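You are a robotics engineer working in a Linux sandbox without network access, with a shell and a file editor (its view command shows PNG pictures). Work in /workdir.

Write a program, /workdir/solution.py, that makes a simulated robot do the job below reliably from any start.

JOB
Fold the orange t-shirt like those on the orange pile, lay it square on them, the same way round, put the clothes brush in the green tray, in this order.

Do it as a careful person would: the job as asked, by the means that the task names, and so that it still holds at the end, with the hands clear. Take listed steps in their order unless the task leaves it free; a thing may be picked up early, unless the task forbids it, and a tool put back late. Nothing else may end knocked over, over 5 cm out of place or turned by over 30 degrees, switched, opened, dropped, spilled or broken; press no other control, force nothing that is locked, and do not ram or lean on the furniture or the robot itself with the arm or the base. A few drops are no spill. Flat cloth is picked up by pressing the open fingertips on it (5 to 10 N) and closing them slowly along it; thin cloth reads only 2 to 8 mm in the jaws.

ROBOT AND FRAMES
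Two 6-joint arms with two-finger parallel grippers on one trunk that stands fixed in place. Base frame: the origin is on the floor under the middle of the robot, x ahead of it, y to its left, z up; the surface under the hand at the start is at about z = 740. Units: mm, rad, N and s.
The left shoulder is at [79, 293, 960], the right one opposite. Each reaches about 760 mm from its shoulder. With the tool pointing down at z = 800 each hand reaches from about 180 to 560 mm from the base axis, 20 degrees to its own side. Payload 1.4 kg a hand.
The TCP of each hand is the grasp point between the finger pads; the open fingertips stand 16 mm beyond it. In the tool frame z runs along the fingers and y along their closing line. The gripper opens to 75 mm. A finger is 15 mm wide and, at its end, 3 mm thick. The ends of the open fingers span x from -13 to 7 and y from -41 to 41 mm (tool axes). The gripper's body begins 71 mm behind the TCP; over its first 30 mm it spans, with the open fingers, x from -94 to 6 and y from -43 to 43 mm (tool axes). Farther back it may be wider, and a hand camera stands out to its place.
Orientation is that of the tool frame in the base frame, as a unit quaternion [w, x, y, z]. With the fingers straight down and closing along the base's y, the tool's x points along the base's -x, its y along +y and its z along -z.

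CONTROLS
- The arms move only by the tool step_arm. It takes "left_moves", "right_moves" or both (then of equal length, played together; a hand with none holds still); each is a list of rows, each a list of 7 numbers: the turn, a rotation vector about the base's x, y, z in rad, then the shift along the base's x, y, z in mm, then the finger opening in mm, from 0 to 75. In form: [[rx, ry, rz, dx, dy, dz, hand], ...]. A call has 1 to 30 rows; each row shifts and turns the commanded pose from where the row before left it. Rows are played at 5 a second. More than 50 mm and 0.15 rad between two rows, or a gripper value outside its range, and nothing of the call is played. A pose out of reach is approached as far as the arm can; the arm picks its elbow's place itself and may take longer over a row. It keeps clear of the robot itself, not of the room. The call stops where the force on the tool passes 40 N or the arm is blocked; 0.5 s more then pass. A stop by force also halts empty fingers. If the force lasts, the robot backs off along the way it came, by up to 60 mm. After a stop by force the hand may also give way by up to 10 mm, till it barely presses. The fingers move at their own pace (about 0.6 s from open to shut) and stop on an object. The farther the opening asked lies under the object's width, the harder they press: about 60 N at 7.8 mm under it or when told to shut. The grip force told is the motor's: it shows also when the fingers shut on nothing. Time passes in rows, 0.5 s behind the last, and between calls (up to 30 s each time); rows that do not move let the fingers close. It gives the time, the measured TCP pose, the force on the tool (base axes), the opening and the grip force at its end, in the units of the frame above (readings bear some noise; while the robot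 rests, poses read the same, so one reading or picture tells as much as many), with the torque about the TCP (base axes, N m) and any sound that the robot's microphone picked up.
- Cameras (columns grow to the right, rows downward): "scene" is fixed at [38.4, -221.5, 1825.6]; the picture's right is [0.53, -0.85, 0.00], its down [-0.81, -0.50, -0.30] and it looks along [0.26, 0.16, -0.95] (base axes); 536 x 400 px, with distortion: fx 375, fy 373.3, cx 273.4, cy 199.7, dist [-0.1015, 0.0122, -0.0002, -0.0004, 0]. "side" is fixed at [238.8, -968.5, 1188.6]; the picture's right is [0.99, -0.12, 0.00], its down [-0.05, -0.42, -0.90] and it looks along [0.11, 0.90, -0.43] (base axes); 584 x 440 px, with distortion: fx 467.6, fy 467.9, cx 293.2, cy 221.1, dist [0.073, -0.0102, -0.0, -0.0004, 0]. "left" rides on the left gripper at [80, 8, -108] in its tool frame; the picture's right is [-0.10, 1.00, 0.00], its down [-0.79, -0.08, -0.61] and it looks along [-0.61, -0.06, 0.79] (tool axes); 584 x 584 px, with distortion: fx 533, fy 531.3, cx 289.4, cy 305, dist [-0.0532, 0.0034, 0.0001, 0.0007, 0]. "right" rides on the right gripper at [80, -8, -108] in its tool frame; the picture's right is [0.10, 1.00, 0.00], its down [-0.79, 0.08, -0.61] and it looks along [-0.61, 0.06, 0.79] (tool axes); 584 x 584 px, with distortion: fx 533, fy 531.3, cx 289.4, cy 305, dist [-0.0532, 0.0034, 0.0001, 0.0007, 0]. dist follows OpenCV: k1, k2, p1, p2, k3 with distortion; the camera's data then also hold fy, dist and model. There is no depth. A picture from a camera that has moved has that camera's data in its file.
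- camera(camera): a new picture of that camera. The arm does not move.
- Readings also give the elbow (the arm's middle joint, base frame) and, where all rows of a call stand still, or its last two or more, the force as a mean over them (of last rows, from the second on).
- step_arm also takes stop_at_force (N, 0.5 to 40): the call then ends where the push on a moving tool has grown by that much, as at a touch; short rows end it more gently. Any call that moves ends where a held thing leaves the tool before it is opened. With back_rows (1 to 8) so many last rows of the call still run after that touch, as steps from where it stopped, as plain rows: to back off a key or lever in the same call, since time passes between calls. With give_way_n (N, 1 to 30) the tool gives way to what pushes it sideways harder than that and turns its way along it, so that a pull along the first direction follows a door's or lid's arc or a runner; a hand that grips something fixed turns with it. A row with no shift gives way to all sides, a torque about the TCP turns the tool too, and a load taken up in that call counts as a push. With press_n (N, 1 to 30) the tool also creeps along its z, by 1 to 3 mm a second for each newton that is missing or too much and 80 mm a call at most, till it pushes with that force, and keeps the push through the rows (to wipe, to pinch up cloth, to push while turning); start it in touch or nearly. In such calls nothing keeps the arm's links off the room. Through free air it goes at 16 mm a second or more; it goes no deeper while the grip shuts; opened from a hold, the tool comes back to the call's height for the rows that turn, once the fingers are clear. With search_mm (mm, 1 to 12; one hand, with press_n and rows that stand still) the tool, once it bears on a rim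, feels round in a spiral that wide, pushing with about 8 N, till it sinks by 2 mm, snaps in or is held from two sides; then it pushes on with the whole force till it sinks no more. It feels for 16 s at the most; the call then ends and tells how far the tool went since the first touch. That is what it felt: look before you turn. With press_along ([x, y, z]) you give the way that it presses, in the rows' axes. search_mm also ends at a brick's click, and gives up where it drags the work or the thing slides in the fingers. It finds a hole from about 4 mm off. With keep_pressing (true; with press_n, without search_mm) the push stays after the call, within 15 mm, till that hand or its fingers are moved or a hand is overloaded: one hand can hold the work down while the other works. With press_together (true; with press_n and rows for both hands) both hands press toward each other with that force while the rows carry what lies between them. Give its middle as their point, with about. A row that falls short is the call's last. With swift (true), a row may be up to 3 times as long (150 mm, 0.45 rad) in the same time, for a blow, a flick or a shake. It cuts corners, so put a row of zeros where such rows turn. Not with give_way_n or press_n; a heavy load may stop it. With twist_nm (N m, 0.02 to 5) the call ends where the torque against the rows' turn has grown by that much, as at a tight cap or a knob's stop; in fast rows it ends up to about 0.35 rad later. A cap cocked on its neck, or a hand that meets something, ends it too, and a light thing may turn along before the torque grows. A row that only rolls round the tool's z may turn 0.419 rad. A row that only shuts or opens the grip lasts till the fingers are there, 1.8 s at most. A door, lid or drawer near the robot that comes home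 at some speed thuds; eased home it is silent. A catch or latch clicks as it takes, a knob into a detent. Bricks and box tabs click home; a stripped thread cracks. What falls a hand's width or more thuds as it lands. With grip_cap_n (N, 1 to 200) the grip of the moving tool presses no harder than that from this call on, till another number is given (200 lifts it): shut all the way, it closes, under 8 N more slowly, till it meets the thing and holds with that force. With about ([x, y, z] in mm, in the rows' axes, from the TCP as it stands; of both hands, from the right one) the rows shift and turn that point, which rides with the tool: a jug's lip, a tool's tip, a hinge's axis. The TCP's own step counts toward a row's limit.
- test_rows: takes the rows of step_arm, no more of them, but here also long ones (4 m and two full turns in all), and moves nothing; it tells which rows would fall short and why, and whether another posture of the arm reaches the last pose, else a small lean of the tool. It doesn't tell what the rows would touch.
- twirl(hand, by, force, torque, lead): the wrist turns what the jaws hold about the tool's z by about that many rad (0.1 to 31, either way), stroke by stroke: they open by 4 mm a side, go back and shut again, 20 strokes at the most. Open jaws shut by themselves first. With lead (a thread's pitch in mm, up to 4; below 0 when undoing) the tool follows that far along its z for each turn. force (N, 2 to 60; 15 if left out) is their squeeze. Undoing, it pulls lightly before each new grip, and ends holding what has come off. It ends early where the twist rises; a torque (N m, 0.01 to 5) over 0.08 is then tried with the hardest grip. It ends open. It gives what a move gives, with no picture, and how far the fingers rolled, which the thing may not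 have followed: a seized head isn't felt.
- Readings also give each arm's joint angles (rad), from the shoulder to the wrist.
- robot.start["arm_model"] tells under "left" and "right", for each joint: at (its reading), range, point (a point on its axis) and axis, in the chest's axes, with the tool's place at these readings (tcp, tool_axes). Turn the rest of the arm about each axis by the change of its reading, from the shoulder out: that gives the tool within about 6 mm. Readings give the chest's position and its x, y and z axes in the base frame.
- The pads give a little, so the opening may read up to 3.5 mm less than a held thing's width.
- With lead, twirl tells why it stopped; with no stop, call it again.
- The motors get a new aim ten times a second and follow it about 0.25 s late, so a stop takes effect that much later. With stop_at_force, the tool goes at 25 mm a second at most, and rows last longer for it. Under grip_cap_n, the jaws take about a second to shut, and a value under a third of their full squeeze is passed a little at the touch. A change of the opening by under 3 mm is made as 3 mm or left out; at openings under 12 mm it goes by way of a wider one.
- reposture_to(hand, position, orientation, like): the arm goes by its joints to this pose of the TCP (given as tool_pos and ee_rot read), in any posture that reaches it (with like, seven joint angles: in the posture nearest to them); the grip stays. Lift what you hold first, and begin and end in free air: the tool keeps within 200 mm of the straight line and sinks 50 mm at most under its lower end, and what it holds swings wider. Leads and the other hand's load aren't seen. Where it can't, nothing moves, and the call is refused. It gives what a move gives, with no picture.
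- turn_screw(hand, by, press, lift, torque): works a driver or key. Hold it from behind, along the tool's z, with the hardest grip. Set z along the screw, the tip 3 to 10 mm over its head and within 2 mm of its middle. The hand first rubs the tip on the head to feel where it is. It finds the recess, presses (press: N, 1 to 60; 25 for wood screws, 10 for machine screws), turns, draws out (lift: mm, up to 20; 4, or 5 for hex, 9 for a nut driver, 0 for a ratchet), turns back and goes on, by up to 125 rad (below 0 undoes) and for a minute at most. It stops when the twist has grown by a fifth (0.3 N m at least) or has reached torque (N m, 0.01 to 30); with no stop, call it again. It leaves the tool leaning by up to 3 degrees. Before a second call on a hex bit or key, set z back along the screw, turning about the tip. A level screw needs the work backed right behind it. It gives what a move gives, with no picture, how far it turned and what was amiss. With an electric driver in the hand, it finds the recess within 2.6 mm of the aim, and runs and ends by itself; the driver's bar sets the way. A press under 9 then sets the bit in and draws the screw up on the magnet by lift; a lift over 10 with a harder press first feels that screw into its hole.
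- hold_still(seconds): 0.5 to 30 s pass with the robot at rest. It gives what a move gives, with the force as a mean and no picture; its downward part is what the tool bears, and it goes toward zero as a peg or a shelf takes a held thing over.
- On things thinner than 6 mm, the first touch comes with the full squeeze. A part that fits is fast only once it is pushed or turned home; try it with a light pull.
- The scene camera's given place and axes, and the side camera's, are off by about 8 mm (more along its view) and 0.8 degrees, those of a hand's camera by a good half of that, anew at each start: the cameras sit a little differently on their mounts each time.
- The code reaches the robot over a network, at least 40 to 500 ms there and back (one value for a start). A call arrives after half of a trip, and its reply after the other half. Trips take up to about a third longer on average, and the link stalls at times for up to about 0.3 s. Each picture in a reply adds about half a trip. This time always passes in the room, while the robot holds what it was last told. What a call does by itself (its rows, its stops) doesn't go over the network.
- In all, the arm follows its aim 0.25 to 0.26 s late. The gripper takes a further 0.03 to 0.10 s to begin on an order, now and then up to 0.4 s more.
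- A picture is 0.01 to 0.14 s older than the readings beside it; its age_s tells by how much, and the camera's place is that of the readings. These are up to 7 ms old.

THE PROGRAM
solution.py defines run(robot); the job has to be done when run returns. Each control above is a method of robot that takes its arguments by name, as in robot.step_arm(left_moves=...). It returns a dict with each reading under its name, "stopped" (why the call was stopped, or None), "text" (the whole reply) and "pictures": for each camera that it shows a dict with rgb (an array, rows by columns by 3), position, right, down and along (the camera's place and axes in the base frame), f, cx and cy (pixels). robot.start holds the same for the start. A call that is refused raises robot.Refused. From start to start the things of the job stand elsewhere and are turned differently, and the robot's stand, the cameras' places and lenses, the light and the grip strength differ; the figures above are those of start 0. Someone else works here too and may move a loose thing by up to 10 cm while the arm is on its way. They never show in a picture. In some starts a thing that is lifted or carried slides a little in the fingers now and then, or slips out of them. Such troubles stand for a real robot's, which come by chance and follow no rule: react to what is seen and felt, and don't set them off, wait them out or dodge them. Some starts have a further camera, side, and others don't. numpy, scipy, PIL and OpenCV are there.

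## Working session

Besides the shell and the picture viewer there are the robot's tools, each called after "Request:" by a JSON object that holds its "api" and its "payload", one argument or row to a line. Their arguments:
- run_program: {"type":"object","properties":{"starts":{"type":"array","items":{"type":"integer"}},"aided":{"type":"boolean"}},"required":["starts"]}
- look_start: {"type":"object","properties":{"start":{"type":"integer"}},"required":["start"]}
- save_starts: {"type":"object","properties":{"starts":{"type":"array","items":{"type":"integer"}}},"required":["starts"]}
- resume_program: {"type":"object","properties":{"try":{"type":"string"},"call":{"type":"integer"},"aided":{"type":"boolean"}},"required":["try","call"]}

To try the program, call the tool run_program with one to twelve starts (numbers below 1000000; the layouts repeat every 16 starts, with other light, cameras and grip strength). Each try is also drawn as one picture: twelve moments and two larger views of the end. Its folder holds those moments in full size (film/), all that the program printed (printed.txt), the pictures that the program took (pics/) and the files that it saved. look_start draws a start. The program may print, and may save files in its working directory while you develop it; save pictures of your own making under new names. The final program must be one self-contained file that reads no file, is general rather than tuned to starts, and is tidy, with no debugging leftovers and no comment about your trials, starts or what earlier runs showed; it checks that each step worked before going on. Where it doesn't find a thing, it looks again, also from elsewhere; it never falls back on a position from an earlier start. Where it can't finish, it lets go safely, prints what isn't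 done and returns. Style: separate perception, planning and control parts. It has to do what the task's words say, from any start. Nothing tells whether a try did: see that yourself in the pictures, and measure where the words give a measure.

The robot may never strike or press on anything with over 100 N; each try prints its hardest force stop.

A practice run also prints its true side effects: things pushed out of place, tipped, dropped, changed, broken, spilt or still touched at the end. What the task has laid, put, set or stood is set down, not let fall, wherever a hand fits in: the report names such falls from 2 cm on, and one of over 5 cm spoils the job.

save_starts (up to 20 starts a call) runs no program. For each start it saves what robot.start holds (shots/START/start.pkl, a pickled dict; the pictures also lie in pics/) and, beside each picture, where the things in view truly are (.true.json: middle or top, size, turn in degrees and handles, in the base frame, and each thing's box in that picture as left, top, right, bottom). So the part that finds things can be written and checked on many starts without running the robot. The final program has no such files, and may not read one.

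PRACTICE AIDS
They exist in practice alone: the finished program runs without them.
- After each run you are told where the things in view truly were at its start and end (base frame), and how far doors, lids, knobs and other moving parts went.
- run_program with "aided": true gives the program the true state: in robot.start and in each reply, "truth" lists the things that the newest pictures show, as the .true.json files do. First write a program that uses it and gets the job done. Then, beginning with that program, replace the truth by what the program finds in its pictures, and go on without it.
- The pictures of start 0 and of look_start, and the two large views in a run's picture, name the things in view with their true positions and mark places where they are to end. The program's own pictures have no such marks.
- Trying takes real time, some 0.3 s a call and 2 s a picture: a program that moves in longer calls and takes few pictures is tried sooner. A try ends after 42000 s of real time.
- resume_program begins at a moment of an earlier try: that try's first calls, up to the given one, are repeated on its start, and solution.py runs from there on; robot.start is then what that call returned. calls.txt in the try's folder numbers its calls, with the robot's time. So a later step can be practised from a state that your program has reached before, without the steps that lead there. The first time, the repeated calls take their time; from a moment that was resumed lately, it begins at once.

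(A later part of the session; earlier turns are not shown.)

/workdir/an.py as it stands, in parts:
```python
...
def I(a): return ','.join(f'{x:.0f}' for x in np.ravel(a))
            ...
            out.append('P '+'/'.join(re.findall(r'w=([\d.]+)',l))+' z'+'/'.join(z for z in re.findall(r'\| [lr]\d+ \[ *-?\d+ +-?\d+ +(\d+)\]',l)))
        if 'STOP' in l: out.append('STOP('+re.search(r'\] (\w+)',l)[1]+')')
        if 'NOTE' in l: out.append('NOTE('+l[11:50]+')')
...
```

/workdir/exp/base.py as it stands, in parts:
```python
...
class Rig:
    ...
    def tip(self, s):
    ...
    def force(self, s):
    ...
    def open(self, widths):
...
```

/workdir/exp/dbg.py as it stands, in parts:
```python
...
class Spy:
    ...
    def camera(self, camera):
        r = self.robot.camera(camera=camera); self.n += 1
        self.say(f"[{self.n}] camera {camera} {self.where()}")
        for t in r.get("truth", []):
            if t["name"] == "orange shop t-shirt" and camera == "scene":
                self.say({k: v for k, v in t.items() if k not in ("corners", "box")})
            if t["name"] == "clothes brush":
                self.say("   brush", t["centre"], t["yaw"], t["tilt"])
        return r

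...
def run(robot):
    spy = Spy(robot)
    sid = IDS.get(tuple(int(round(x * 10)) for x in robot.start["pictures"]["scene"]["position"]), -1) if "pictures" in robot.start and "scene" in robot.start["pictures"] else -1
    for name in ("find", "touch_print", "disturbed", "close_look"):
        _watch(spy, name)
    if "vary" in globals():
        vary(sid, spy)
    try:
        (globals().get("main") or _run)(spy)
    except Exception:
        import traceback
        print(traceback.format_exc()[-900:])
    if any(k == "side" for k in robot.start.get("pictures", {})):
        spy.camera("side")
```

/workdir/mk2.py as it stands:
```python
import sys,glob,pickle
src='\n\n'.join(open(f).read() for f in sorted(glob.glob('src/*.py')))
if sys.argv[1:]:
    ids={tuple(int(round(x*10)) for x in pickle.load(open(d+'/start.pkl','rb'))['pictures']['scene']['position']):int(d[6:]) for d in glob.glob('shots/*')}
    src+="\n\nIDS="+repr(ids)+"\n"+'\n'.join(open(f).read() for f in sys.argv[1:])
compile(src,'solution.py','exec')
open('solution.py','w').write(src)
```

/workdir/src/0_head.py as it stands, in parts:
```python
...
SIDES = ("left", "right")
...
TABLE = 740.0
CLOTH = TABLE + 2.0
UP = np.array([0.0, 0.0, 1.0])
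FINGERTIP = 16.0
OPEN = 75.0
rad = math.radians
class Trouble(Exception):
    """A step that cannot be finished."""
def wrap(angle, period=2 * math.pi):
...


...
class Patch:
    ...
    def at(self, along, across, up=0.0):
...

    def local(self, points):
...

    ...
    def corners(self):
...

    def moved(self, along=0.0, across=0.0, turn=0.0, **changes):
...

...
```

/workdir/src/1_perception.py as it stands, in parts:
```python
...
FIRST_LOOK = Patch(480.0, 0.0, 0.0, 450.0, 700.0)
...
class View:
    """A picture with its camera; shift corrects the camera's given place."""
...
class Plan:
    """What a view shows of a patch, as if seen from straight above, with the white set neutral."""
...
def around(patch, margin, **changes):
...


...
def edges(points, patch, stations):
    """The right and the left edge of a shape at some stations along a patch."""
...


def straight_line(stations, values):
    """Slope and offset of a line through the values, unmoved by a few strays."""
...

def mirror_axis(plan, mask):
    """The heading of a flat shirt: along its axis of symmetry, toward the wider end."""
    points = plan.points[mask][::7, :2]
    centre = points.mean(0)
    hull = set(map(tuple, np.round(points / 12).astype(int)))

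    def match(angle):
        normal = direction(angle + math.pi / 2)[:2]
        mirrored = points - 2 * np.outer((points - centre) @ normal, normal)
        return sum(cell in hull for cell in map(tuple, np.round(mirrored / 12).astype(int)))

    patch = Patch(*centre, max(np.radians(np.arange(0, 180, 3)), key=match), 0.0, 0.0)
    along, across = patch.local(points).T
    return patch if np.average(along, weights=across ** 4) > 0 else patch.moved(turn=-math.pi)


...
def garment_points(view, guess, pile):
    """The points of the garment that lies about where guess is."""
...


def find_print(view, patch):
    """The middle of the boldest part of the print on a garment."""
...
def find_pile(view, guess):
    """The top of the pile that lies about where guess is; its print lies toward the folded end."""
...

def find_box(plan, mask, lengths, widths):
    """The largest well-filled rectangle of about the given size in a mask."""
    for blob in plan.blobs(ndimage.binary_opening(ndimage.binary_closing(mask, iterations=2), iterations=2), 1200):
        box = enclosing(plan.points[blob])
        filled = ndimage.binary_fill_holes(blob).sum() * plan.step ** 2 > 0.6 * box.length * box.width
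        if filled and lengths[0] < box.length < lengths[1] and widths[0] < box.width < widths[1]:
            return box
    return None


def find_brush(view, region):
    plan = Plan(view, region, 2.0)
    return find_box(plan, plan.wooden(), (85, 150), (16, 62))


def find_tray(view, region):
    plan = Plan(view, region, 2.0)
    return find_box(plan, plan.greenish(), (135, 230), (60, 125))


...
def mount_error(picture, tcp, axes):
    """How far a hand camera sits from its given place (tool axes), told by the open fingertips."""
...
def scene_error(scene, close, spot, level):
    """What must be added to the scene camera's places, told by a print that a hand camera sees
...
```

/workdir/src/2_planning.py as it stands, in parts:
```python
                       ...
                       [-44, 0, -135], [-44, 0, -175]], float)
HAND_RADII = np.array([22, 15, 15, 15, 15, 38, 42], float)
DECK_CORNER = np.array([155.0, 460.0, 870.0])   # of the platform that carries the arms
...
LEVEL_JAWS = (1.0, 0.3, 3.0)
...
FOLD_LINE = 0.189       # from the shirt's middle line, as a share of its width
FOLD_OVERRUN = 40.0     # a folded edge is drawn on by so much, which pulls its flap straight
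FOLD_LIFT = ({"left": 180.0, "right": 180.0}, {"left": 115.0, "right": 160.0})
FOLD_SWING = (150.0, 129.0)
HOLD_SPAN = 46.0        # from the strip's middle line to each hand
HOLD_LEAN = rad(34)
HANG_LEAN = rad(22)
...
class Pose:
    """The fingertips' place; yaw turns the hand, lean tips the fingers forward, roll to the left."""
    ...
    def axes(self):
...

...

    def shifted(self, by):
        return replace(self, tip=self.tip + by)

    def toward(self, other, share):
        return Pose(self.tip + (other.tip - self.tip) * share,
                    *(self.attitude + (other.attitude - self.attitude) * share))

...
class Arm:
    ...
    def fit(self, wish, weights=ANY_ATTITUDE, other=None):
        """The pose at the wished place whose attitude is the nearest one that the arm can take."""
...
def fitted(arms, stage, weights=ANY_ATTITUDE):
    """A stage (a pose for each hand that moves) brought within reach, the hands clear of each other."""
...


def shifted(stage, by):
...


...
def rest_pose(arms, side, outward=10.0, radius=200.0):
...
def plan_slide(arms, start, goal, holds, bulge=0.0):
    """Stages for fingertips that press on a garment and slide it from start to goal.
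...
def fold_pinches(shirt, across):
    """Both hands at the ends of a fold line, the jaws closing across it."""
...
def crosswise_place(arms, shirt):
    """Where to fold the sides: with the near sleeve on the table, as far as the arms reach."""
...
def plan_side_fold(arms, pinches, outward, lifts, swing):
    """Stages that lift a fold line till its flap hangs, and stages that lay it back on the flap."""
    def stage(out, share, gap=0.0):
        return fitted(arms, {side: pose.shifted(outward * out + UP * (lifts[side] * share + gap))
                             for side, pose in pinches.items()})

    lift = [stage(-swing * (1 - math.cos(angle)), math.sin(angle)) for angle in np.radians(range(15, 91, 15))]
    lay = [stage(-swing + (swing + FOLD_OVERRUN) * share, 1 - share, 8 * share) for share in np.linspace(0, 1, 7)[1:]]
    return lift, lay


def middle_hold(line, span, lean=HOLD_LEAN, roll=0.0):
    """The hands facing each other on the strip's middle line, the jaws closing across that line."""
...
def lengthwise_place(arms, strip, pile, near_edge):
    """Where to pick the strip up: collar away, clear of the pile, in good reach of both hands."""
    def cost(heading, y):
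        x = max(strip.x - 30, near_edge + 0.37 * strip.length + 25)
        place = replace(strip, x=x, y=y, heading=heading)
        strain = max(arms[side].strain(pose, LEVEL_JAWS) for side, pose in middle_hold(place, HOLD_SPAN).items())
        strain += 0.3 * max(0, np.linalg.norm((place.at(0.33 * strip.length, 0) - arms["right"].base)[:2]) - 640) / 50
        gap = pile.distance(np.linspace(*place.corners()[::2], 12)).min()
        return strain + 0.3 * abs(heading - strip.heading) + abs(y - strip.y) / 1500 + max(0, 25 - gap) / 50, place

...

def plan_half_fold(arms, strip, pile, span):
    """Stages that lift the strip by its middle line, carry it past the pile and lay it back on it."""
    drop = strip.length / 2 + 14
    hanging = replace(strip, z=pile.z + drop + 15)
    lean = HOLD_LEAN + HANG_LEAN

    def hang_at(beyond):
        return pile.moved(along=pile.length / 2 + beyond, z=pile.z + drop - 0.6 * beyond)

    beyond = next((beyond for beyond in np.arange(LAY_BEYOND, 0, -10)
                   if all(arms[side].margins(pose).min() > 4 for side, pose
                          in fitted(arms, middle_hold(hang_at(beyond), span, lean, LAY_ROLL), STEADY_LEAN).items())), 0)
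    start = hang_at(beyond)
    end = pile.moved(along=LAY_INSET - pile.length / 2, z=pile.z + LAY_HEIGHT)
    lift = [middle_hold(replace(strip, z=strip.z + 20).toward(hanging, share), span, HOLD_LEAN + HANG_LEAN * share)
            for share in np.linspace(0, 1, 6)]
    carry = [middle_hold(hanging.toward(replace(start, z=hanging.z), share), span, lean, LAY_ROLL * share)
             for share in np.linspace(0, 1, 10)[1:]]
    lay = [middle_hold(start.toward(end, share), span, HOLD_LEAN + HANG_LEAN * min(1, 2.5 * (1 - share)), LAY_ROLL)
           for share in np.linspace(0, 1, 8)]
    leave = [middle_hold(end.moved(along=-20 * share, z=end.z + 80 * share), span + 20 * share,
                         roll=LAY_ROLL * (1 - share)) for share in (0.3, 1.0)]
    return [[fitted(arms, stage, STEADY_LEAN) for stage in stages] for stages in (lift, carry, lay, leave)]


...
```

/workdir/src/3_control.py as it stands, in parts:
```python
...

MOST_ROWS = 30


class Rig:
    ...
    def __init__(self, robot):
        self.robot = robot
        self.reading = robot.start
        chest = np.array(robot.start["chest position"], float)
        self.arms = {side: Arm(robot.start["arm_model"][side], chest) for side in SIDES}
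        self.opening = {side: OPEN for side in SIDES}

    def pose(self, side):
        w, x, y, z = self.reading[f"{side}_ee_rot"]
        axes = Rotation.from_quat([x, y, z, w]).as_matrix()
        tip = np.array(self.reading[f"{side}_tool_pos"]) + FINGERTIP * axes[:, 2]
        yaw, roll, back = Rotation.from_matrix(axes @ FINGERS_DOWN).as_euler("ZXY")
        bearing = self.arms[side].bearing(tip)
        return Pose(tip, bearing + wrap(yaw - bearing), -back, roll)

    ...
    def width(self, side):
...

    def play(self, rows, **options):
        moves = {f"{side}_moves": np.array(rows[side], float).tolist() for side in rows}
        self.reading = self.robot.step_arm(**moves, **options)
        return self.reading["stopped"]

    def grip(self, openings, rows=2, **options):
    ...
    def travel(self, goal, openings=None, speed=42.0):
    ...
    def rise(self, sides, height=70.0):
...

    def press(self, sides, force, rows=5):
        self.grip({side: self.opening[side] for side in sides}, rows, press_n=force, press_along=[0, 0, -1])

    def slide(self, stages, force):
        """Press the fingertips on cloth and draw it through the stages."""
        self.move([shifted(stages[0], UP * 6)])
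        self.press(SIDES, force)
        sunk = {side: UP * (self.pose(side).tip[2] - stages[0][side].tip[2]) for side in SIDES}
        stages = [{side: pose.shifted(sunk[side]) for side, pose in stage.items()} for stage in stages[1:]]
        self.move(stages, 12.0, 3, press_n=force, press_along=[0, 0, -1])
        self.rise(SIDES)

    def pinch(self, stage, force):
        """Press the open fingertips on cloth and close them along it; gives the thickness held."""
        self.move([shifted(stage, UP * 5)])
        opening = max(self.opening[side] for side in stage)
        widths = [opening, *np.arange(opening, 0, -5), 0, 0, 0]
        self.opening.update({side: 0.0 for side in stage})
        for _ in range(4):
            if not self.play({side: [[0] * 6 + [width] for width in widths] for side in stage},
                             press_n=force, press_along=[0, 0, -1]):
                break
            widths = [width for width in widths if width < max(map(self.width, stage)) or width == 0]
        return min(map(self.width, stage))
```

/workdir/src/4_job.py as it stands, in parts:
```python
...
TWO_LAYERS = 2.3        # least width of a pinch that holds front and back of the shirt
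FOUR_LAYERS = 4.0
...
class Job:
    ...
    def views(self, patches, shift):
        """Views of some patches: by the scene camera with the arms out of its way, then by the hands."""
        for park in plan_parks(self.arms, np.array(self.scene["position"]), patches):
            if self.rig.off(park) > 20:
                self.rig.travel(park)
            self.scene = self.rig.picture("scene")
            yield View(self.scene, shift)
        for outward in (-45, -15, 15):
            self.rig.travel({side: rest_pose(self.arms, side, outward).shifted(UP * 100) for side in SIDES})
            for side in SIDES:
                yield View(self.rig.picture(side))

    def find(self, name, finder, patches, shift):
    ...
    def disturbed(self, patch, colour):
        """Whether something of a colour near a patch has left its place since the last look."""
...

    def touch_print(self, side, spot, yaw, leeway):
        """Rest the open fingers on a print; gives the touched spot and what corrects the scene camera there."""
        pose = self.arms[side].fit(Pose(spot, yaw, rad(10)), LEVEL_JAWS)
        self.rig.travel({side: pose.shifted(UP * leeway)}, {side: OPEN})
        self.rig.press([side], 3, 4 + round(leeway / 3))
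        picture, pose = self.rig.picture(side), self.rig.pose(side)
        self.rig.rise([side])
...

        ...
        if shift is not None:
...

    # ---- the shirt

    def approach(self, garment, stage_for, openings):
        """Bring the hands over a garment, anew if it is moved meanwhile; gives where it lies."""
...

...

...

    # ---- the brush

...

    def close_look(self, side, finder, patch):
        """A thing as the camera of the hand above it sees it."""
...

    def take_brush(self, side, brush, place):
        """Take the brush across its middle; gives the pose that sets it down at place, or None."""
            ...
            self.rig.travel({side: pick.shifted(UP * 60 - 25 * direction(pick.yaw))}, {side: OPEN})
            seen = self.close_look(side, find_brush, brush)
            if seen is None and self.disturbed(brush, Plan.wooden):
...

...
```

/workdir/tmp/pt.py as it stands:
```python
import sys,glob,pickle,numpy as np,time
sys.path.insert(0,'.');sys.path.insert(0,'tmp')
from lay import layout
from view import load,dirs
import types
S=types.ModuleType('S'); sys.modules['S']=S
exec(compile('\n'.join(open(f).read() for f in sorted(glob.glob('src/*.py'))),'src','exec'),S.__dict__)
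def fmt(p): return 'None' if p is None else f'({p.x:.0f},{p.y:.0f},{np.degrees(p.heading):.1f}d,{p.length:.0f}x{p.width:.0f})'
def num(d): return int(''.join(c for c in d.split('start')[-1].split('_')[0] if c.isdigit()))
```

View /workdir/tmp/a.png

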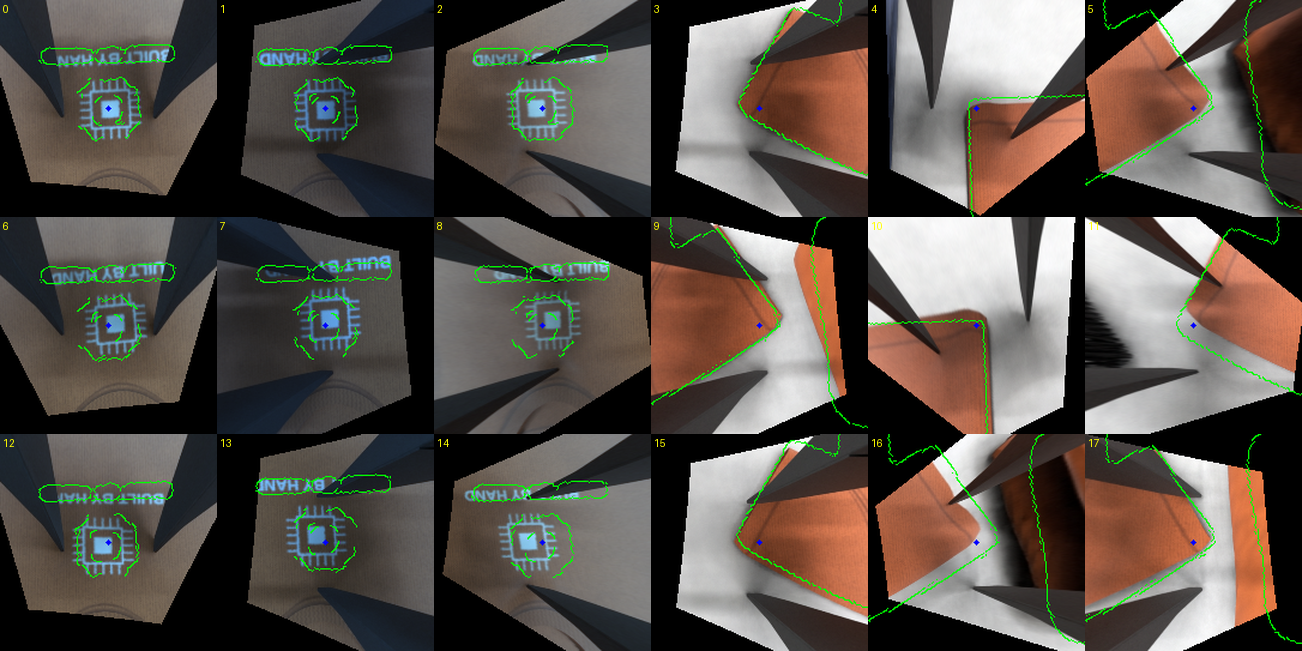

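```bash
cd /workdir
python3 - <<'E'
def sub(p,*pairs):
    s=open(p).read()
    for a,b in zip(pairs[::2],pairs[1::2]):
        assert s.count(a)==1,(p,a,s.count(a))
        s=s.replace(a,b)
    open(p,'w').write(s)
open('/workdir/tmp/ed.py','w').write('''def sub(p,*pairs):
    p='/workdir/'+p
    s=open(p).read()
    for a,b in zip(pairs[::2],pairs[1::2]):
        assert s.count(a)==1,(p,a,s.count(a))
        s=s.replace(a,b)
    open(p,'w').write(s)
''')
sub('/workdir/src/1_perception.py',
'''def mirror_axis(''','''def align_to_side(points, patch):
    """Lay a flat shirt's patch on a shirt of which only the hem and the left side are unfolded."""
    stations = np.linspace(-0.45, 0.0, 25) * patch.length
    for _ in range(3):
        slope, offset = straight_line(stations, edges(points, patch, stations)[1])
        patch = patch.moved(across=offset - patch.width / 2, turn=math.atan(slope))
    return patch.moved(along=np.percentile(patch.local(points)[:, 0], 0.2) + patch.length / 2)


def mirror_axis(''',
'''def find_box(plan, mask, lengths, widths):
    """The largest well-filled rectangle of about the given size in a mask."""''','''def find_box(plan, mask, lengths, widths, least_share):
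    """The largest rectangle of about the given size that a part of a mask spans and fills enough."""''',
'''        filled = ndimage.binary_fill_holes(blob).sum() * plan.step ** 2 > 0.6 * box.length * box.width
''','''        filled = blob.sum() * plan.step ** 2 > least_share * box.length * box.width
''',"(85, 150), (16, 62))","(85, 150), (16, 62), 0.6)","(135, 230), (60, 125))","(135, 230), (60, 125), 0.25)")
sub('/workdir/src/2_planning.py',"HAND_RADII = np.array([22,","HAND_RADII = np.array([35,",
'''def plan_half_fold(arms, strip, pile, span):
    """Stages that lift the strip by its middle line, carry it past the pile and lay it back on it."""
    drop = strip.length / 2 + 14
    hanging = replace(strip, z=pile.z + drop + 15)
    lean = HOLD_LEAN + HANG_LEAN
''','''def plan_half_fold(arms, strip, pile, span):
    """Stages that lift the strip by its middle line, carry it past the pile, lay it back on it and leave."""
    drop = strip.length / 2 + 14
    hanging = replace(strip, z=pile.z + drop + 15)
    lean = HOLD_LEAN + HANG_LEAN
''',
'''replace(strip, z=strip.z + 20).toward(hanging, share), span, HOLD_LEAN + HANG_LEAN * share)
            for share in np.linspace(0, 1, 6)]''','''strip.toward(hanging, share), span, HOLD_LEAN + HANG_LEAN * share)
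            for share in np.linspace(0, 1, 6)[1:]]''')
sub('/workdir/src/3_control.py',
'''        self.opening = {side: OPEN for side in SIDES}
''','''        self.opening = dict.fromkeys(SIDES, OPEN)
        self.bias = dict.fromkeys(SIDES, np.zeros(3))       # corrects a hand's readings
        self.mount = dict.fromkeys(SIDES, np.zeros(3))      # corrects its camera's place, in tool axes
''',
'''+ FINGERTIP * axes[:, 2]
''','''+ FINGERTIP * axes[:, 2] + self.bias[side]
''',
'''    def play(self''','''    def hand_view(self, side, find_mount=False):
        picture, pose = self.picture(side), self.pose(side)
        mount = mount_error(picture, pose.tcp - self.bias[side], pose.axes) if find_mount else None
        if mount is not None:
            self.mount[side] = mount
        return View(picture, self.bias[side] + pose.axes @ self.mount[side])

    def play(self''',
'''    def press(self, sides, force, rows=5):
        self.grip({side: self.opening[side] for side in sides}, rows, press_n=force, press_along=[0, 0, -1])
''','''    def press(self, sides, force):
        """Sink till the hands rest on something with that force."""
        for rows in (7, 3, 3, 5, 5):
            before = self.stage(sides)
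            self.grip({side: self.opening[side] for side in sides}, rows, press_n=force, **PRESS_DOWN)
            if all(before[side].tip[2] - self.pose(side).tip[2] < 1.5 for side in sides):
                return

    def unload(self, sides):
        """Go straight up a little, so that arms bent by pressing spring back."""
        self.move([shifted(self.stage(sides), UP * 26)], 13.0)
''',
'''MOST_ROWS = 30
''','''MOST_ROWS = 30
PRESS_DOWN = {"press_along": [0, 0, -1]}
''',
"self.move(stages, 12.0, 3, press_n=force, press_along=[0, 0, -1])","self.move(stages, 12.0, 2, press_n=force, **PRESS_DOWN)",
'''    def pinch(self, stage, force):
        """Press the open fingertips on cloth and close them along it; gives the thickness held."""
        self.move([shifted(stage, UP * 5)])
        opening = max(self.opening[side] for side in stage)
''','''    def pinch(self, stage, force):
        """Press the open fingertips on cloth and close them along it."""
        self.move([shifted(stage, UP * 5)])
        opening = max(self.opening[side] for side in stage)
''',
'''                             press_n=force, press_along=[0, 0, -1]):
''','''                             press_n=force, **PRESS_DOWN):
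''',
'''        return min(map(self.width, stage))
''','')
s=open('/workdir/src/4_job.py').read()
a=s.index('    def touch_print'); b=s.index('    # ---- the shirt')
s=s[:a]+'''    def touch_print(self, side, spot, yaw, shift):
        """Rest the open fingers on a print; gives the touched spot and the scene camera's correction there."""
        pose = self.arms[side].fit(Pose(spot, yaw, rad(5)), (0.3, 0.5, 3.0))
        self.rig.travel({side: pose.shifted(UP * 14)}, {side: OPEN})
        self.rig.press([side], 5)
        close, spot = self.rig.hand_view(side, find_mount=True), self.rig.pose(side).tip
        self.rig.rise([side])
        error = scene_error(View(self.scene, shift), close, spot, CLOTH if spot[2] < TABLE + 20 else spot[2] - 3)
        return spot, shift if error is None else shift + error

    def find_garment(self, guess, align=square_up):
        def finder(view):
            points = garment_points(view, guess, self.pile)
            return None if points is None else align(points, guess)

        return self.find("shirt", finder, [around(guess, 40), self.pile], self.middle_shift)

    def survey(self):
        """Find the shirt and the pile; a touch tells the pile's height and the scene camera's error."""
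        found = [FIRST_LOOK]
        for _ in range(2):
            found = self.find("shirt with its pile", find_garments, found, self.middle_shift)
        flat, pile = found
        pile = find_pile(View(self.scene), replace(pile, z=TABLE + 40)) or pile
        spot, self.pile_shift = self.touch_print("right", find_print(View(self.scene), pile), pile.heading, np.zeros(3))
        self.middle_shift = self.pile_shift
        self.flat = flat.shifted(self.middle_shift)
        self.pile = replace(pile, z=spot[2] - 3).shifted(self.pile_shift)

    def match_hands(self, shirt):
        """Let both hands touch the shirt's print, and bring their readings and the scene camera together."""
        spot = find_print(View(self.scene, self.middle_shift), shirt)
        shifts = {}
        for side, wish in fold_pinches(shirt, 0.0).items():
            _, shifts[side] = self.touch_print(side, spot, wish.yaw, self.middle_shift)
            self.rig.travel({side: rest_pose(self.arms, side)})
        shift = sum(shifts.values()) / 2
        self.rig.bias = {side: shift - shifts[side] for side in SIDES}
        self.pile_shift = self.pile_shift + self.rig.bias["right"]
        shirt, self.middle_shift = shirt.shifted(shift - self.middle_shift), shift
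        return shirt

'''+s[b:]
a=s.index('    def approach'); b=s.index('    # ---- the brush')
s=s[:a]+'''    def approach(self, garment, stage_for, openings, align=square_up):
        """Bring the hands over a garment, anew if it is moved meanwhile; gives where it lies."""
        for _ in range(3):
            self.rig.travel(shifted(stage_for(garment), UP * 30), openings)
            if not self.disturbed(garment, Plan.orange):
                break
            garment = self.find_garment(garment, align)
        return garment

    def slide(self, garment, goal, holds_on, openings, bulge=0.0):
        """Slide a garment over the table till it lies near enough at goal."""
        for _ in range(3):
            garment = self.approach(garment, lambda it: plan_slide(self.arms, it, goal, holds_on(it))[0], openings)
            self.rig.slide(plan_slide(self.arms, garment, goal, holds_on(garment), bulge), 4)
            garment = self.find_garment(goal)
            if abs(wrap(garment.heading - goal.heading)) < rad(12) and np.linalg.norm(garment.centre - goal.centre) < 45:
                return garment
            bulge = 0.0
        raise Trouble("the shirt does not slide into place")

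    def take(self, garment, stage_for, opening, force, thickness, align=square_up):
        """Pinch all layers of a garment with both hands; gives where it lay and the pinches' poses."""
        def pinches(it):
            return fitted(self.arms, stage_for(it), LEVEL_JAWS)

        garment = self.approach(garment, pinches, dict.fromkeys(SIDES, opening), align)
        stage = empty = pinches(garment)
        for attempt in range(1, 4):
            self.rig.pinch(empty, force + attempt - 1)
            empty = {side: stage[side] for side in SIDES if self.rig.width(side) < thickness}
            if not empty:
                return garment, {side: pose.shifted(UP * (self.rig.pose(side).tip[2] - pose.tip[2]))
                                 for side, pose in stage.items()}
            self.rig.unload(empty)
            self.rig.grip(dict.fromkeys(empty, opening + 7.0 * attempt))
        raise Trouble("the fingers get no hold of the shirt")

    def fold_under(self, shirt, sign, lifts, swing, align):
        """Fold the right (sign -1) or the left side of the shirt under; gives where the shirt then is expected."""
        line = partial(fold_pinches, across=sign * FOLD_LINE * self.flat.width)
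        shirt, pinches = self.take(shirt, line, 45, 9, TWO_LAYERS, align)
        lift, lay = plan_side_fold(self.arms, pinches, sign * shirt.across, lifts, swing)
        self.rig.unload(SIDES)
        self.rig.move(lift, 30.0, 2)
        self.rig.move(lay, 16.0)
        self.rig.grip(dict.fromkeys(SIDES, 30.0))
        self.rig.rise(SIDES)
        return shirt.moved(across=sign * FOLD_OVERRUN)

    def fold_sides(self, shirt):
        """Fold the near and the far side under; gives the strip."""
        shirt = self.find_garment(self.fold_under(shirt, -1, FOLD_LIFT[0], FOLD_SWING[0], square_up), align_to_side)
        return self.find_garment(self.fold_under(shirt, 1, FOLD_LIFT[1], FOLD_SWING[1], align_to_side))

    def lay_on_pile(self, strip):
        """Lift the strip by its middle line and lay it on the pile."""
        self.pile = self.find("pile", partial(find_pile, guess=self.pile), [around(strip, 40), self.pile], self.pile_shift)
        strip, _ = self.take(strip, lambda it: middle_hold(replace(it, z=CLOTH + 5), HOLD_SPAN), 55, 10, FOUR_LAYERS)
        self.rig.unload(SIDES)
        lift, carry, lay, leave = plan_half_fold(self.arms, strip, self.pile, HOLD_SPAN - HOLD_SLACK)
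        self.rig.move(lift, 25.0)
        self.rig.move(carry, 22.0, 3)
        self.rig.move(lay, 14.0)
        self.rig.grip(dict.fromkeys(SIDES, 30.0))
        self.rig.move(leave, 20.0)

    def stack_shirt(self):
        self.survey()
        shirt = self.slide(self.flat, crosswise_place(self.arms, self.flat), shirt_holds, dict.fromkeys(SIDES, 0.0), 10.0)
        strip = self.fold_sides(self.match_hands(shirt))
        goal = lengthwise_place(self.arms, strip, self.pile, self.flat.corners()[:, 0].min())
        self.lay_on_pile(self.slide(strip, goal, strip_holds, {"left": OPEN, "right": 0.0}))

'''+s[b:]
a=s.index('    def close_look'); b=s.index('    def take_brush')
s=s[:a]+s[b:]
s=s.replace("seen = self.close_look(side, find_brush, brush)","seen = find_brush(self.rig.hand_view(side), around(brush, 130))")
s=s.replace("yield View(self.rig.picture(side))","yield self.rig.hand_view(side)")
open('/workdir/src/4_job.py','w').write(s)
sub('/workdir/src/2_planning.py',"HOLD_LEAN = rad(34)","HOLD_SLACK = 3.0\nHOLD_LEAN = rad(34)","for angle in np.radians(range(15, 91, 15))]","for angle in np.radians(range(30, 91, 15))]")
sub('/workdir/src/0_head.py','''    def toward(self''','''    def shifted(self, by):
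        return replace(self, x=self.x + by[0], y=self.y + by[1])

    def toward(self''')
sub('/workdir/exp/dbg.py','''("find", "touch_print", "disturbed", "close_look")''','''("find", "touch_print", "disturbed")''','''if k not in ("corners", "box")''','''if k != "box"''',
'''    if "vary" in globals():''','''    lay = Job.lay_on_pile
    def inspect(self, strip):
        move = self.rig.move
        def hang(stages, speed=40.0, *a, **k):
            if speed == 14.0:
                spy.camera("scene")
                if "side" in robot.start["pictures"]: spy.camera("side")
            move(stages, speed, *a, **k)
        self.rig.move = hang
        lay(self, strip)
        self.rig.move = move
        p = self.pile
        self.rig.travel({"left": rest_pose(self.arms, "left"), "right": self.arms["right"].fit(Pose(p.at(-85, -8, 215), p.heading, rad(-15)))}, {"right": OPEN})
        spy.camera("right")
    Job.lay_on_pile = inspect
    if "vary" in globals():''')
sub('/workdir/an.py',"        if 'STOP' in l:","""        if re.match(r'\\[\\d+\\] camera scene hang',l) and lines[i+1].startswith('{'):
            h=ast.literal_eval(lines[i+1]); tips=np.array([list(map(float,x.split())) for x in re.findall(r'\\| [lr]\\d+ \\[([-\\d ]+)\\]',next(x for x in lines[i::-1] if ' t=' in x))])
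            m=tips.mean(0); c=np.array(h['own_corners']+[h['neck']])-m; out.append(f'\\n   hang at {I(F@(m[:2]-pc))} d={I(F@(tips[0]-tips[1])[:2])} hem {I(c[:2,:2]@F.T)} z{I(c[:2,2])} cuff {I(c[2:4,:2]@F[1])} neck {I(F@c[4,:2])} z{c[4,2]:.0f}')
        if 'STOP' in l:""")
E
python3 mk2.py exp/dbg.py && python3 tmp/t_plan.py 3 4 7 9 | cut -c1-200
```

```text
3 (577,185,-178.1d,381x296) cw (532,170,-90.0d,381x296) slide 8 [-38  37   8] [-9 14  2] [50 10  0] [ 77  41 -14]
   fold [-90   0   0] [90  7  0] top [-91  -1  19] [ 88  39 -25] end [-90   0   0] [90  7  0] 8
   fold [-90   0   0] [88 31 -1] top [-90   0   0] [88 31 -1] end [-90   0   1] [87 39 -6] 8
   lw (552,80,-10.0d,381x150) 6 [-90  10   0] [-9 24  5] [-10  10   0] [ 74  38 -40] hold [-100   34    0] [80 34  0]
   half [8, 8, 8, 35] beyond 159 [-90  57   9] [80 56  0] [-84  57  40] [ 94  56 -35] [-86  34  35] [ 94  34 -35] cpu 1.1
4 (577,-15,-178.1d,381x296) cw (532,-30,-90.0d,381x296) slide 8 [-59  42  17] [-29  10   0] [28 10  0] [58 23 -5]
   fold [-90   0   0] [90  0  0] top [-90  17  23] [ 90  11 -21] end [-90   0   0] [90  0  0] 8
   fold [-90   4   0] [90  0  0] top [-90   4   0] [90  0  0] end [-90  10   7] [90  4 -5] 8
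   lw (552,-90,0.0d,381x150) 8 [-90  10   0] [-30  10   0] [ 0 10  0] [ 59  41 -10] hold [-89  42   0] [90 34  0]
   half [8, -6, -5, 6] beyond 99 [-85  58   5] [86 57 -3] [-78  76  94] [ 80  52 -35] [-91  40  41] [ 80  29 -34] cpu 1.7
7 (477,185,-178.1d,381x296) cw (447,170,-90.0d,381x296) slide 8 [-37  14   1] [-3 10  0] [51 10  0] [85 24 -6]
   fold [-90   0   0] [90  0  0] top [-90  -1   3] [ 90  25 -15] end [-90   0   0] [90  0  0] 8
   fold [-90   0   0] [90  4  0] top [-90   0   0] [90  4  0] end [-90   0   0] [90 11 -4] 8
   lw (452,110,-20.0d,381x150) 8 [-90  10   0] [ 1 10  0] [-20  10   0] [71 35 -7] hold [-110   34    0] [70 34  0]
   half [7, 8, 8, 27] beyond 160 [-99  55   8] [70 56  0] [-83  56  35] [ 97  56 -35] [-83  34  35] [ 97  34 -35] cpu 0.5
9 (577,135,-178.1d,381x296) cw (532,120,-90.0d,381x296) slide 8 [-43  38   9] [-14  10   0] [44 10  0] [ 73  35 -11]
   fold [-90   0   0] [90  0  0] top [-91   3  20] [ 89  28 -26] end [-90   0   0] [90  0  0] 8
   fold [-90   0   0] [89 22  0] top [-90   0   0] [89 22  0] end [-90   0   2] [89 29 -7] 8
   lw (552,30,-10.0d,381x150) 7 [-90  10   0] [-14  17   3] [-10  10   0] [ 66  41 -25] hold [-98  37   0] [80 34  0]
   half [8, 8, 8, 35] beyond 160 [-91  58   8] [80 56  0] [-86  57  38] [ 93  56 -35] [-87  34  35] [ 93  34 -35] cpu 1.0
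```

```bash
cd /workdir && sed -i 's/strain += 0.3 \* max(0, np.linalg/strain += 0.08 * max(0, np.linalg/' src/2_planning.py && python3 mk2.py exp/dbg.py && python3 tmp/t_plan.py 3 4 6 7 9 | grep lw | cut -c1-200
```

```text
   lw (552,80,-10.0d,381x150) 6 [-90  10   0] [-9 24  5] [-10  10   0] [ 74  38 -40] hold [-100   34    0] [80 34  0]
   lw (552,-30,0.0d,381x150) 7 [-90  10   0] [-27  10   0] [ 0 10  0] [ 62  42 -17] hold [-90  34   0] [90 34  0]
   lw (552,70,-10.0d,381x150) 6 [-90  10   0] [-14  12   1] [-10  10   0] [ 70  39 -37] hold [-100   34    0] [80 34  0]
   lw (452,140,-20.0d,381x150) 8 [-90  10   0] [ 2 10  0] [-20  10   0] [72 39 -8] hold [-110   34    0] [70 34  0]
   lw (552,90,-10.0d,381x150) 5 [-90  10   0] [-11  17   3] [-10  10   0] [ 76  37 -44] hold [-100   34    0] [80 34  0]
```

Request:
{"api": "run_program", "payload": {
  "starts": [0,1,2,3,4,5,6,7,8,15],
  "aided": true
}}

```text
start 0: the program ran to its end; ended at 288 s after 111 calls; force stops 0; side effects: none; picture: runs/016_start0/film.png
truly, at the start (base frame, mm): orange shop t-shirt middle [462.0, 35.0, 742.0], its own corners (two of the hem, then the upper outer ends) [[672.0, -109.0, 742.0], [662.0, 192.0, 743.0], [353.0, 261.0, 743.0], [369.0, -199.0, 743.0]], the middle of its top edge [282.0, 29.0, 742.0], 100% lying open; clothes brush middle [363.0, 385.0, 755.0], turned -51.0 degrees; green tray top [405.0, -495.0, 744.0], turned -90.0 degrees; folded orange t-shirt middle [377.0, -326.0, 770.0], turned -76.0 degrees; folded orange t-shirt middle [384.0, -327.0, 750.0], turned -78.0 degrees
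truly, at the end (base frame, mm): orange shop t-shirt middle [363.0, -342.0, 792.0], its own corners (two of the hem, then the upper outer ends) [[453.0, -310.0, 789.0], [459.0, -397.0, 790.0], [417.0, -417.0, 785.0], [429.0, -334.0, 787.0]], the middle of its top edge [451.0, -303.0, 795.0], 30% lying open; clothes brush middle [327.0, 31.0, 755.0], turned -121.0 degrees; green tray top [405.0, -495.0, 744.0], turned -90.0 degrees; folded orange t-shirt middle [376.0, -326.0, 770.0], turned -76.0 degrees; folded orange t-shirt middle [383.0, -327.0, 750.0], turned -78.0 degrees; green tray middle [405.0, -495.0, 750.0], turned -90.0 degrees
Not done: putting the brush in the tray (stopped in row 8 (right hand): the arm was blocked (arm near the robot's body); the commanded pose is now the measured one).

start 1: the program ran to its end; ended at 246 s after 109 calls; force stops 0; side effects: none; picture: runs/016_start1/film.png
truly, at the start (base frame, mm): orange shop t-shirt middle [512.0, 85.0, 742.0], its own corners (two of the hem, then the upper outer ends) [[722.0, -59.0, 742.0], [712.0, 242.0, 743.0], [403.0, 311.0, 743.0], [419.0, -149.0, 743.0]], the middle of its top edge [332.0, 79.0, 742.0], 100% lying open; clothes brush middle [454.0, 418.0, 755.0], turned 132.0 degrees; green tray top [455.0, -445.0, 744.0], turned -90.0 degrees; folded orange t-shirt middle [416.0, -271.0, 770.0], turned -83.0 degrees; folded orange t-shirt middle [424.0, -273.0, 750.0], turned -86.0 degrees; green tray middle [455.0, -445.0, 750.0], turned -90.0 degrees
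truly, at the end (base frame, mm): orange shop t-shirt middle [417.0, -286.0, 792.0], its own corners (two of the hem, then the upper outer ends) [[518.0, -211.0, 787.0], [517.0, -338.0, 794.0], [471.0, -279.0, 786.0], [470.0, -336.0, 797.0]], the middle of its top edge [502.0, -275.0, 788.0], 29% lying open; clothes brush middle [449.0, -447.0, 759.0], turned 89.0 degrees; green tray top [455.0, -445.0, 744.0], turned -90.0 degrees; green tray middle [455.0, -445.0, 750.0], turned -90.0 degrees; folded orange t-shirt middle [415.0, -270.0, 770.0], turned -82.0 degrees; folded orange t-shirt middle [422.0, -272.0, 750.0], turned -85.0 degrees

start 2: the program ran to its end; ended at 273 s after 112 calls; force stops 0; side effects: none; picture: runs/016_start2/film.png
truly, at the start (base frame, mm): orange shop t-shirt middle [462.0, 85.0, 742.0], its own corners (two of the hem, then the upper outer ends) [[672.0, -59.0, 742.0], [662.0, 242.0, 743.0], [353.0, 311.0, 743.0], [369.0, -149.0, 743.0]], the middle of its top edge [282.0, 79.0, 742.0], 100% lying open; clothes brush middle [437.0, 406.0, 755.0], turned -51.0 degrees; green tray top [405.0, -445.0, 744.0], turned -90.0 degrees; folded orange t-shirt middle [399.0, -264.0, 770.0], turned -84.0 degrees; folded orange t-shirt middle [406.0, -268.0, 750.0], turned -87.0 degrees
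truly, at the end (base frame, mm): orange shop t-shirt middle [388.0, -279.0, 794.0], its own corners (two of the hem, then the upper outer ends) [[489.0, -246.0, 783.0], [473.0, -307.0, 791.0], [434.0, -251.0, 792.0], [449.0, -333.0, 794.0]], the middle of its top edge [477.0, -254.0, 793.0], 26% lying open; clothes brush middle [401.0, -441.0, 759.0], turned -89.0 degrees; green tray top [405.0, -445.0, 744.0], turned -90.0 degrees; green tray middle [405.0, -445.0, 750.0], turned -90.0 degrees; folded orange t-shirt middle [380.0, -261.0, 770.0], turned -78.0 degrees; folded orange t-shirt middle [388.0, -262.0, 750.0], turned -81.0 degrees

start 3: the program ran to its end; ended at 269 s after 120 calls; force stops 0; side effects: none; picture: runs/016_start3/film.png
truly, at the start (base frame, mm): orange shop t-shirt middle [562.0, 185.0, 742.0], its own corners (two of the hem, then the upper outer ends) [[772.0, 41.0, 742.0], [762.0, 342.0, 743.0], [453.0, 411.0, 743.0], [469.0, -49.0, 743.0]], the middle of its top edge [382.0, 179.0, 742.0], 100% lying open; clothes brush middle [480.0, 567.0, 755.0], turned -38.0 degrees; green tray top [505.0, -345.0, 744.0], turned -90.0 degrees; folded orange t-shirt middle [496.0, -166.0, 770.0], turned -86.0 degrees; folded orange t-shirt middle [503.0, -171.0, 750.0], turned -88.0 degrees; green tray middle [505.0, -345.0, 750.0], turned -90.0 degrees
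truly, at the end (base frame, mm): orange shop t-shirt middle [477.0, -157.0, 799.0], its own corners (two of the hem, then the upper outer ends) [[523.0, -121.0, 782.0], [560.0, -195.0, 782.0], [562.0, -240.0, 784.0], [546.0, -126.0, 788.0]], the middle of its top edge [564.0, -83.0, 781.0], 29% lying open; clothes brush middle [494.0, -336.0, 759.0], turned -85.0 degrees; green tray top [505.0, -343.0, 744.0], turned -91.0 degrees; green tray middle [505.0, -343.0, 750.0], turned -91.0 degrees; folded orange t-shirt middle [496.0, -166.0, 770.0], turned -86.0 degrees; folded orange t-shirt middle [503.0, -171.0, 750.0], turned -88.0 degrees

start 4: the program ran to its end; ended at 199 s after 80 calls; force stops 0; side effects: none; picture: runs/016_start4/film.png
truly, at the start (base frame, mm): orange shop t-shirt middle [562.0, -15.0, 742.0], its own corners (two of the hem, then the upper outer ends) [[772.0, -159.0, 742.0], [762.0, 142.0, 743.0], [453.0, 211.0, 743.0], [469.0, -249.0, 743.0]], the middle of its top edge [382.0, -21.0, 742.0], 100% lying open; clothes brush middle [419.0, 388.0, 755.0], turned -3.0 degrees; green tray top [505.0, -545.0, 744.0], turned -90.0 degrees; folded orange t-shirt middle [478.0, -362.0, 770.0], turned -85.0 degrees; folded orange t-shirt middle [485.0, -367.0, 750.0], turned -88.0 degrees
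truly, at the end (base frame, mm): orange shop t-shirt middle [592.0, -377.0, 789.0], its own corners (two of the hem, then the upper outer ends) [[571.0, -314.0, 781.0], [550.0, -419.0, 782.0], [574.0, -429.0, 759.0], [581.0, -397.0, 768.0]], the middle of its top edge [595.0, -377.0, 742.0], 18% lying open; clothes brush middle [419.0, 388.0, 755.0], turned -3.0 degrees; green tray top [505.0, -545.0, 744.0], turned -90.0 degrees; folded orange t-shirt middle [478.0, -363.0, 770.0], turned -85.0 degrees; folded orange t-shirt middle [485.0, -367.0, 750.0], turned -88.0 degrees; green tray middle [505.0, -545.0, 750.0], turned -90.0 degrees
Not done: folding the shirt onto the pile; putting the brush in the tray (row 1 steps farther than a row can; nothing moved).

start 5: the program ran to its end; ended at 253 s after 111 calls; force stops 0; side effects: none; picture: runs/016_start5/film.png
truly, at the start (base frame, mm): orange shop t-shirt middle [462.0, 35.0, 742.0], its own corners (two of the hem, then the upper outer ends) [[672.0, -109.0, 742.0], [662.0, 192.0, 743.0], [353.0, 261.0, 743.0], [369.0, -199.0, 743.0]], the middle of its top edge [282.0, 29.0, 742.0], 100% lying open; clothes brush middle [415.0, 429.0, 755.0], turned -62.0 degrees; green tray top [405.0, -495.0, 744.0], turned -90.0 degrees; folded orange t-shirt middle [384.0, -318.0, 770.0], turned -87.0 degrees; folded orange t-shirt middle [391.0, -324.0, 750.0], turned -90.0 degrees; green tray middle [405.0, -495.0, 750.0], turned -90.0 degrees
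truly, at the end (base frame, mm): orange shop t-shirt middle [385.0, -319.0, 793.0], its own corners (two of the hem, then the upper outer ends) [[483.0, -281.0, 786.0], [467.0, -363.0, 794.0], [458.0, -356.0, 798.0], [472.0, -301.0, 788.0]], the middle of its top edge [475.0, -297.0, 792.0], 30% lying open; clothes brush middle [406.0, -488.0, 759.0], turned -91.0 degrees; green tray top [405.0, -495.0, 744.0], turned -90.0 degrees; folded orange t-shirt middle [384.0, -318.0, 770.0], turned -87.0 degrees; folded orange t-shirt middle [391.0, -324.0, 750.0], turned -90.0 degrees; green tray middle [405.0, -495.0, 750.0], turned -90.0 degrees

start 6: the program ran to its end; ended at 258 s after 111 calls; force stops 0; side effects: none; picture: runs/016_start6/film.png
truly, at the start (base frame, mm): orange shop t-shirt middle [562.0, 85.0, 742.0], its own corners (two of the hem, then the upper outer ends) [[772.0, -59.0, 742.0], [762.0, 242.0, 743.0], [453.0, 311.0, 743.0], [469.0, -149.0, 743.0]], the middle of its top edge [382.0, 79.0, 742.0], 100% lying open; clothes brush middle [483.0, 399.0, 755.0], turned 127.0 degrees; green tray top [505.0, -445.0, 744.0], turned -90.0 degrees; folded orange t-shirt middle [495.0, -268.0, 770.0], turned -98.0 degrees; folded orange t-shirt middle [498.0, -275.0, 750.0], turned -100.0 degrees; green tray middle [505.0, -445.0, 750.0], turned -90.0 degrees
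truly, at the end (base frame, mm): orange shop t-shirt middle [487.0, -263.0, 797.0], its own corners (two of the hem, then the upper outer ends) [[580.0, -274.0, 782.0], [551.0, -340.0, 791.0], [521.0, -294.0, 806.0], [538.0, -287.0, 800.0]], the middle of its top edge [585.0, -227.0, 794.0], 26% lying open; clothes brush middle [507.0, -446.0, 759.0], turned 96.0 degrees; green tray top [505.0, -445.0, 744.0], turned -90.0 degrees; green tray middle [505.0, -445.0, 750.0], turned -90.0 degrees; folded orange t-shirt middle [494.0, -268.0, 770.0], turned -98.0 degrees; folded orange t-shirt middle [498.0, -275.0, 750.0], turned -100.0 degrees

start 7: the program ran to its end; ended at 233 s after 110 calls; force stops 0; side effects: none; picture: runs/016_start7/film.png
truly, at the start (base frame, mm): orange shop t-shirt middle [462.0, 185.0, 742.0], its own corners (two of the hem, then the upper outer ends) [[672.0, 41.0, 742.0], [662.0, 342.0, 743.0], [353.0, 411.0, 743.0], [369.0, -49.0, 743.0]], the middle of its top edge [282.0, 179.0, 742.0], 100% lying open; clothes brush middle [413.0, 521.0, 755.0], turned 136.0 degrees; green tray top [405.0, -345.0, 744.0], turned -90.0 degrees; folded orange t-shirt middle [382.0, -177.0, 770.0], turned -83.0 degrees; folded orange t-shirt middle [389.0, -180.0, 750.0], turned -85.0 degrees; green tray middle [405.0, -345.0, 750.0], turned -90.0 degrees
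truly, at the end (base frame, mm): orange shop t-shirt middle [366.0, -188.0, 794.0], its own corners (two of the hem, then the upper outer ends) [[452.0, -168.0, 795.0], [451.0, -183.0, 797.0], [415.0, -162.0, 794.0], [416.0, -249.0, 790.0]], the middle of its top edge [458.0, -154.0, 799.0], 26% lying open; clothes brush middle [406.0, -349.0, 759.0], turned 89.0 degrees; green tray top [405.0, -345.0, 744.0], turned -90.0 degrees; green tray middle [405.0, -345.0, 750.0], turned -90.0 degrees; folded orange t-shirt middle [382.0, -177.0, 770.0], turned -83.0 degrees; folded orange t-shirt middle [389.0, -180.0, 750.0], turned -85.0 degrees

start 8: the program ran to its end; ended at 190 s after 75 calls; force stops 0; side effects: none; picture: runs/016_start8/film.png
truly, at the start (base frame, mm): orange shop t-shirt middle [412.0, 35.0, 742.0], its own corners (two of the hem, then the upper outer ends) [[622.0, -109.0, 742.0], [612.0, 192.0, 743.0], [303.0, 261.0, 743.0], [319.0, -199.0, 743.0]], the middle of its top edge [232.0, 29.0, 742.0], 100% lying open; clothes brush middle [251.0, 339.0, 755.0], turned 148.0 degrees; green tray top [355.0, -495.0, 744.0], turned -90.0 degrees; folded orange t-shirt middle [333.0, -319.0, 770.0], turned -93.0 degrees; folded orange t-shirt middle [338.0, -326.0, 750.0], turned -96.0 degrees; green tray middle [355.0, -495.0, 750.0], turned -90.0 degrees
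truly, at the end (base frame, mm): orange shop t-shirt middle [419.0, 18.0, 748.0], its own corners (two of the hem, then the upper outer ends) [[235.0, 118.0, 742.0], [234.0, 81.0, 742.0], [539.0, 7.0, 743.0], [484.0, -85.0, 745.0]], the middle of its top edge [583.0, -42.0, 742.0], 48% lying open; clothes brush middle [251.0, 339.0, 755.0], turned 148.0 degrees; green tray top [355.0, -495.0, 744.0], turned -90.0 degrees; folded orange t-shirt middle [333.0, -319.0, 770.0], turned -93.0 degrees; folded orange t-shirt middle [338.0, -326.0, 750.0], turned -96.0 degrees; green tray middle [355.0, -495.0, 750.0], turned -90.0 degrees
Not done: folding the shirt onto the pile; putting the brush in the tray (an arm cannot go where it is needed).

start 15: the program ran to its end; ended at 190 s after 83 calls; force stops 0; side effects: none; picture: runs/016_start15/film.png
truly, at the start (base frame, mm): orange shop t-shirt middle [462.0, -15.0, 742.0], its own corners (two of the hem, then the upper outer ends) [[672.0, -159.0, 742.0], [662.0, 142.0, 743.0], [353.0, 211.0, 743.0], [369.0, -249.0, 743.0]], the middle of its top edge [282.0, -21.0, 742.0], 100% lying open; clothes brush middle [451.0, 314.0, 755.0], turned -77.0 degrees; green tray top [405.0, -545.0, 744.0], turned -90.0 degrees; folded orange t-shirt middle [395.0, -363.0, 770.0], turned -89.0 degrees; folded orange t-shirt middle [402.0, -369.0, 750.0], turned -91.0 degrees; green tray middle [405.0, -545.0, 750.0], turned -90.0 degrees
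truly, at the end (base frame, mm): orange shop t-shirt middle [563.0, -389.0, 788.0], its own corners (two of the hem, then the upper outer ends) [[535.0, -372.0, 742.0], [552.0, -405.0, 742.0], [543.0, -404.0, 755.0], [552.0, -434.0, 772.0]], the middle of its top edge [565.0, -389.0, 780.0], 17% lying open; clothes brush middle [451.0, 314.0, 755.0], turned -77.0 degrees; green tray top [405.0, -545.0, 744.0], turned -90.0 degrees; folded orange t-shirt middle [395.0, -363.0, 770.0], turned -89.0 degrees; folded orange t-shirt middle [402.0, -369.0, 750.0], turned -91.0 degrees; green tray middle [405.0, -545.0, 750.0], turned -90.0 degrees; folded grey t-shirt middle [747.0, -509.0, 769.0], turned -89.0 degrees; folded grey t-shirt middle [755.0, -518.0, 749.0], turned -91.0 degrees
Not done: folding the shirt onto the pile; putting the brush in the tray (row 1 steps farther than a row can; nothing moved).
e 1082, in run
    (globals().get("main") or _run)(spy)
    ~~~~~~~~~~~~~~~~~~~~~~~~~~~~~~~^^^^^
  File "solution.py", line 1001, in run
    job.let_go()
    ~~~~~~~~~~^^
  File "solution.py", line 989, in let_go
    self.rig.travel({side: rest_pose(self.arms, side) for side in SIDES})
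    ~~~~~~~~~~~~~~~^^^^^^^^^^^^^^^^^^^^^^^^^^^^^^^^^^^^^^^^^^^^^^^^^^^^^^
  File "solution.py", line 730, in travel
    self.move(plan_route(self.arms, self.stage(goal), goal), speed)
    ~~~~~~~~~^^^^^^^^^^^^^^^^^^^^^^^^^^^^^^^^^^^^^^^^^^^^^^^^^^^^^^
  File "solution.py", line 1071, in hang
    move(stages, speed, *a, **k)
    ~~~~^^^^^^^^^^^^^^^^^^^^^^^^
  File "solution.py", line 724, in move
    stopped = self.follow(stages, speed, pause, **options)
  File "solution.py", line 718, in follow
    raise Trouble("an arm cannot go where it is needed")
<run_path>.Trouble: an arm cannot go where it is needed
```

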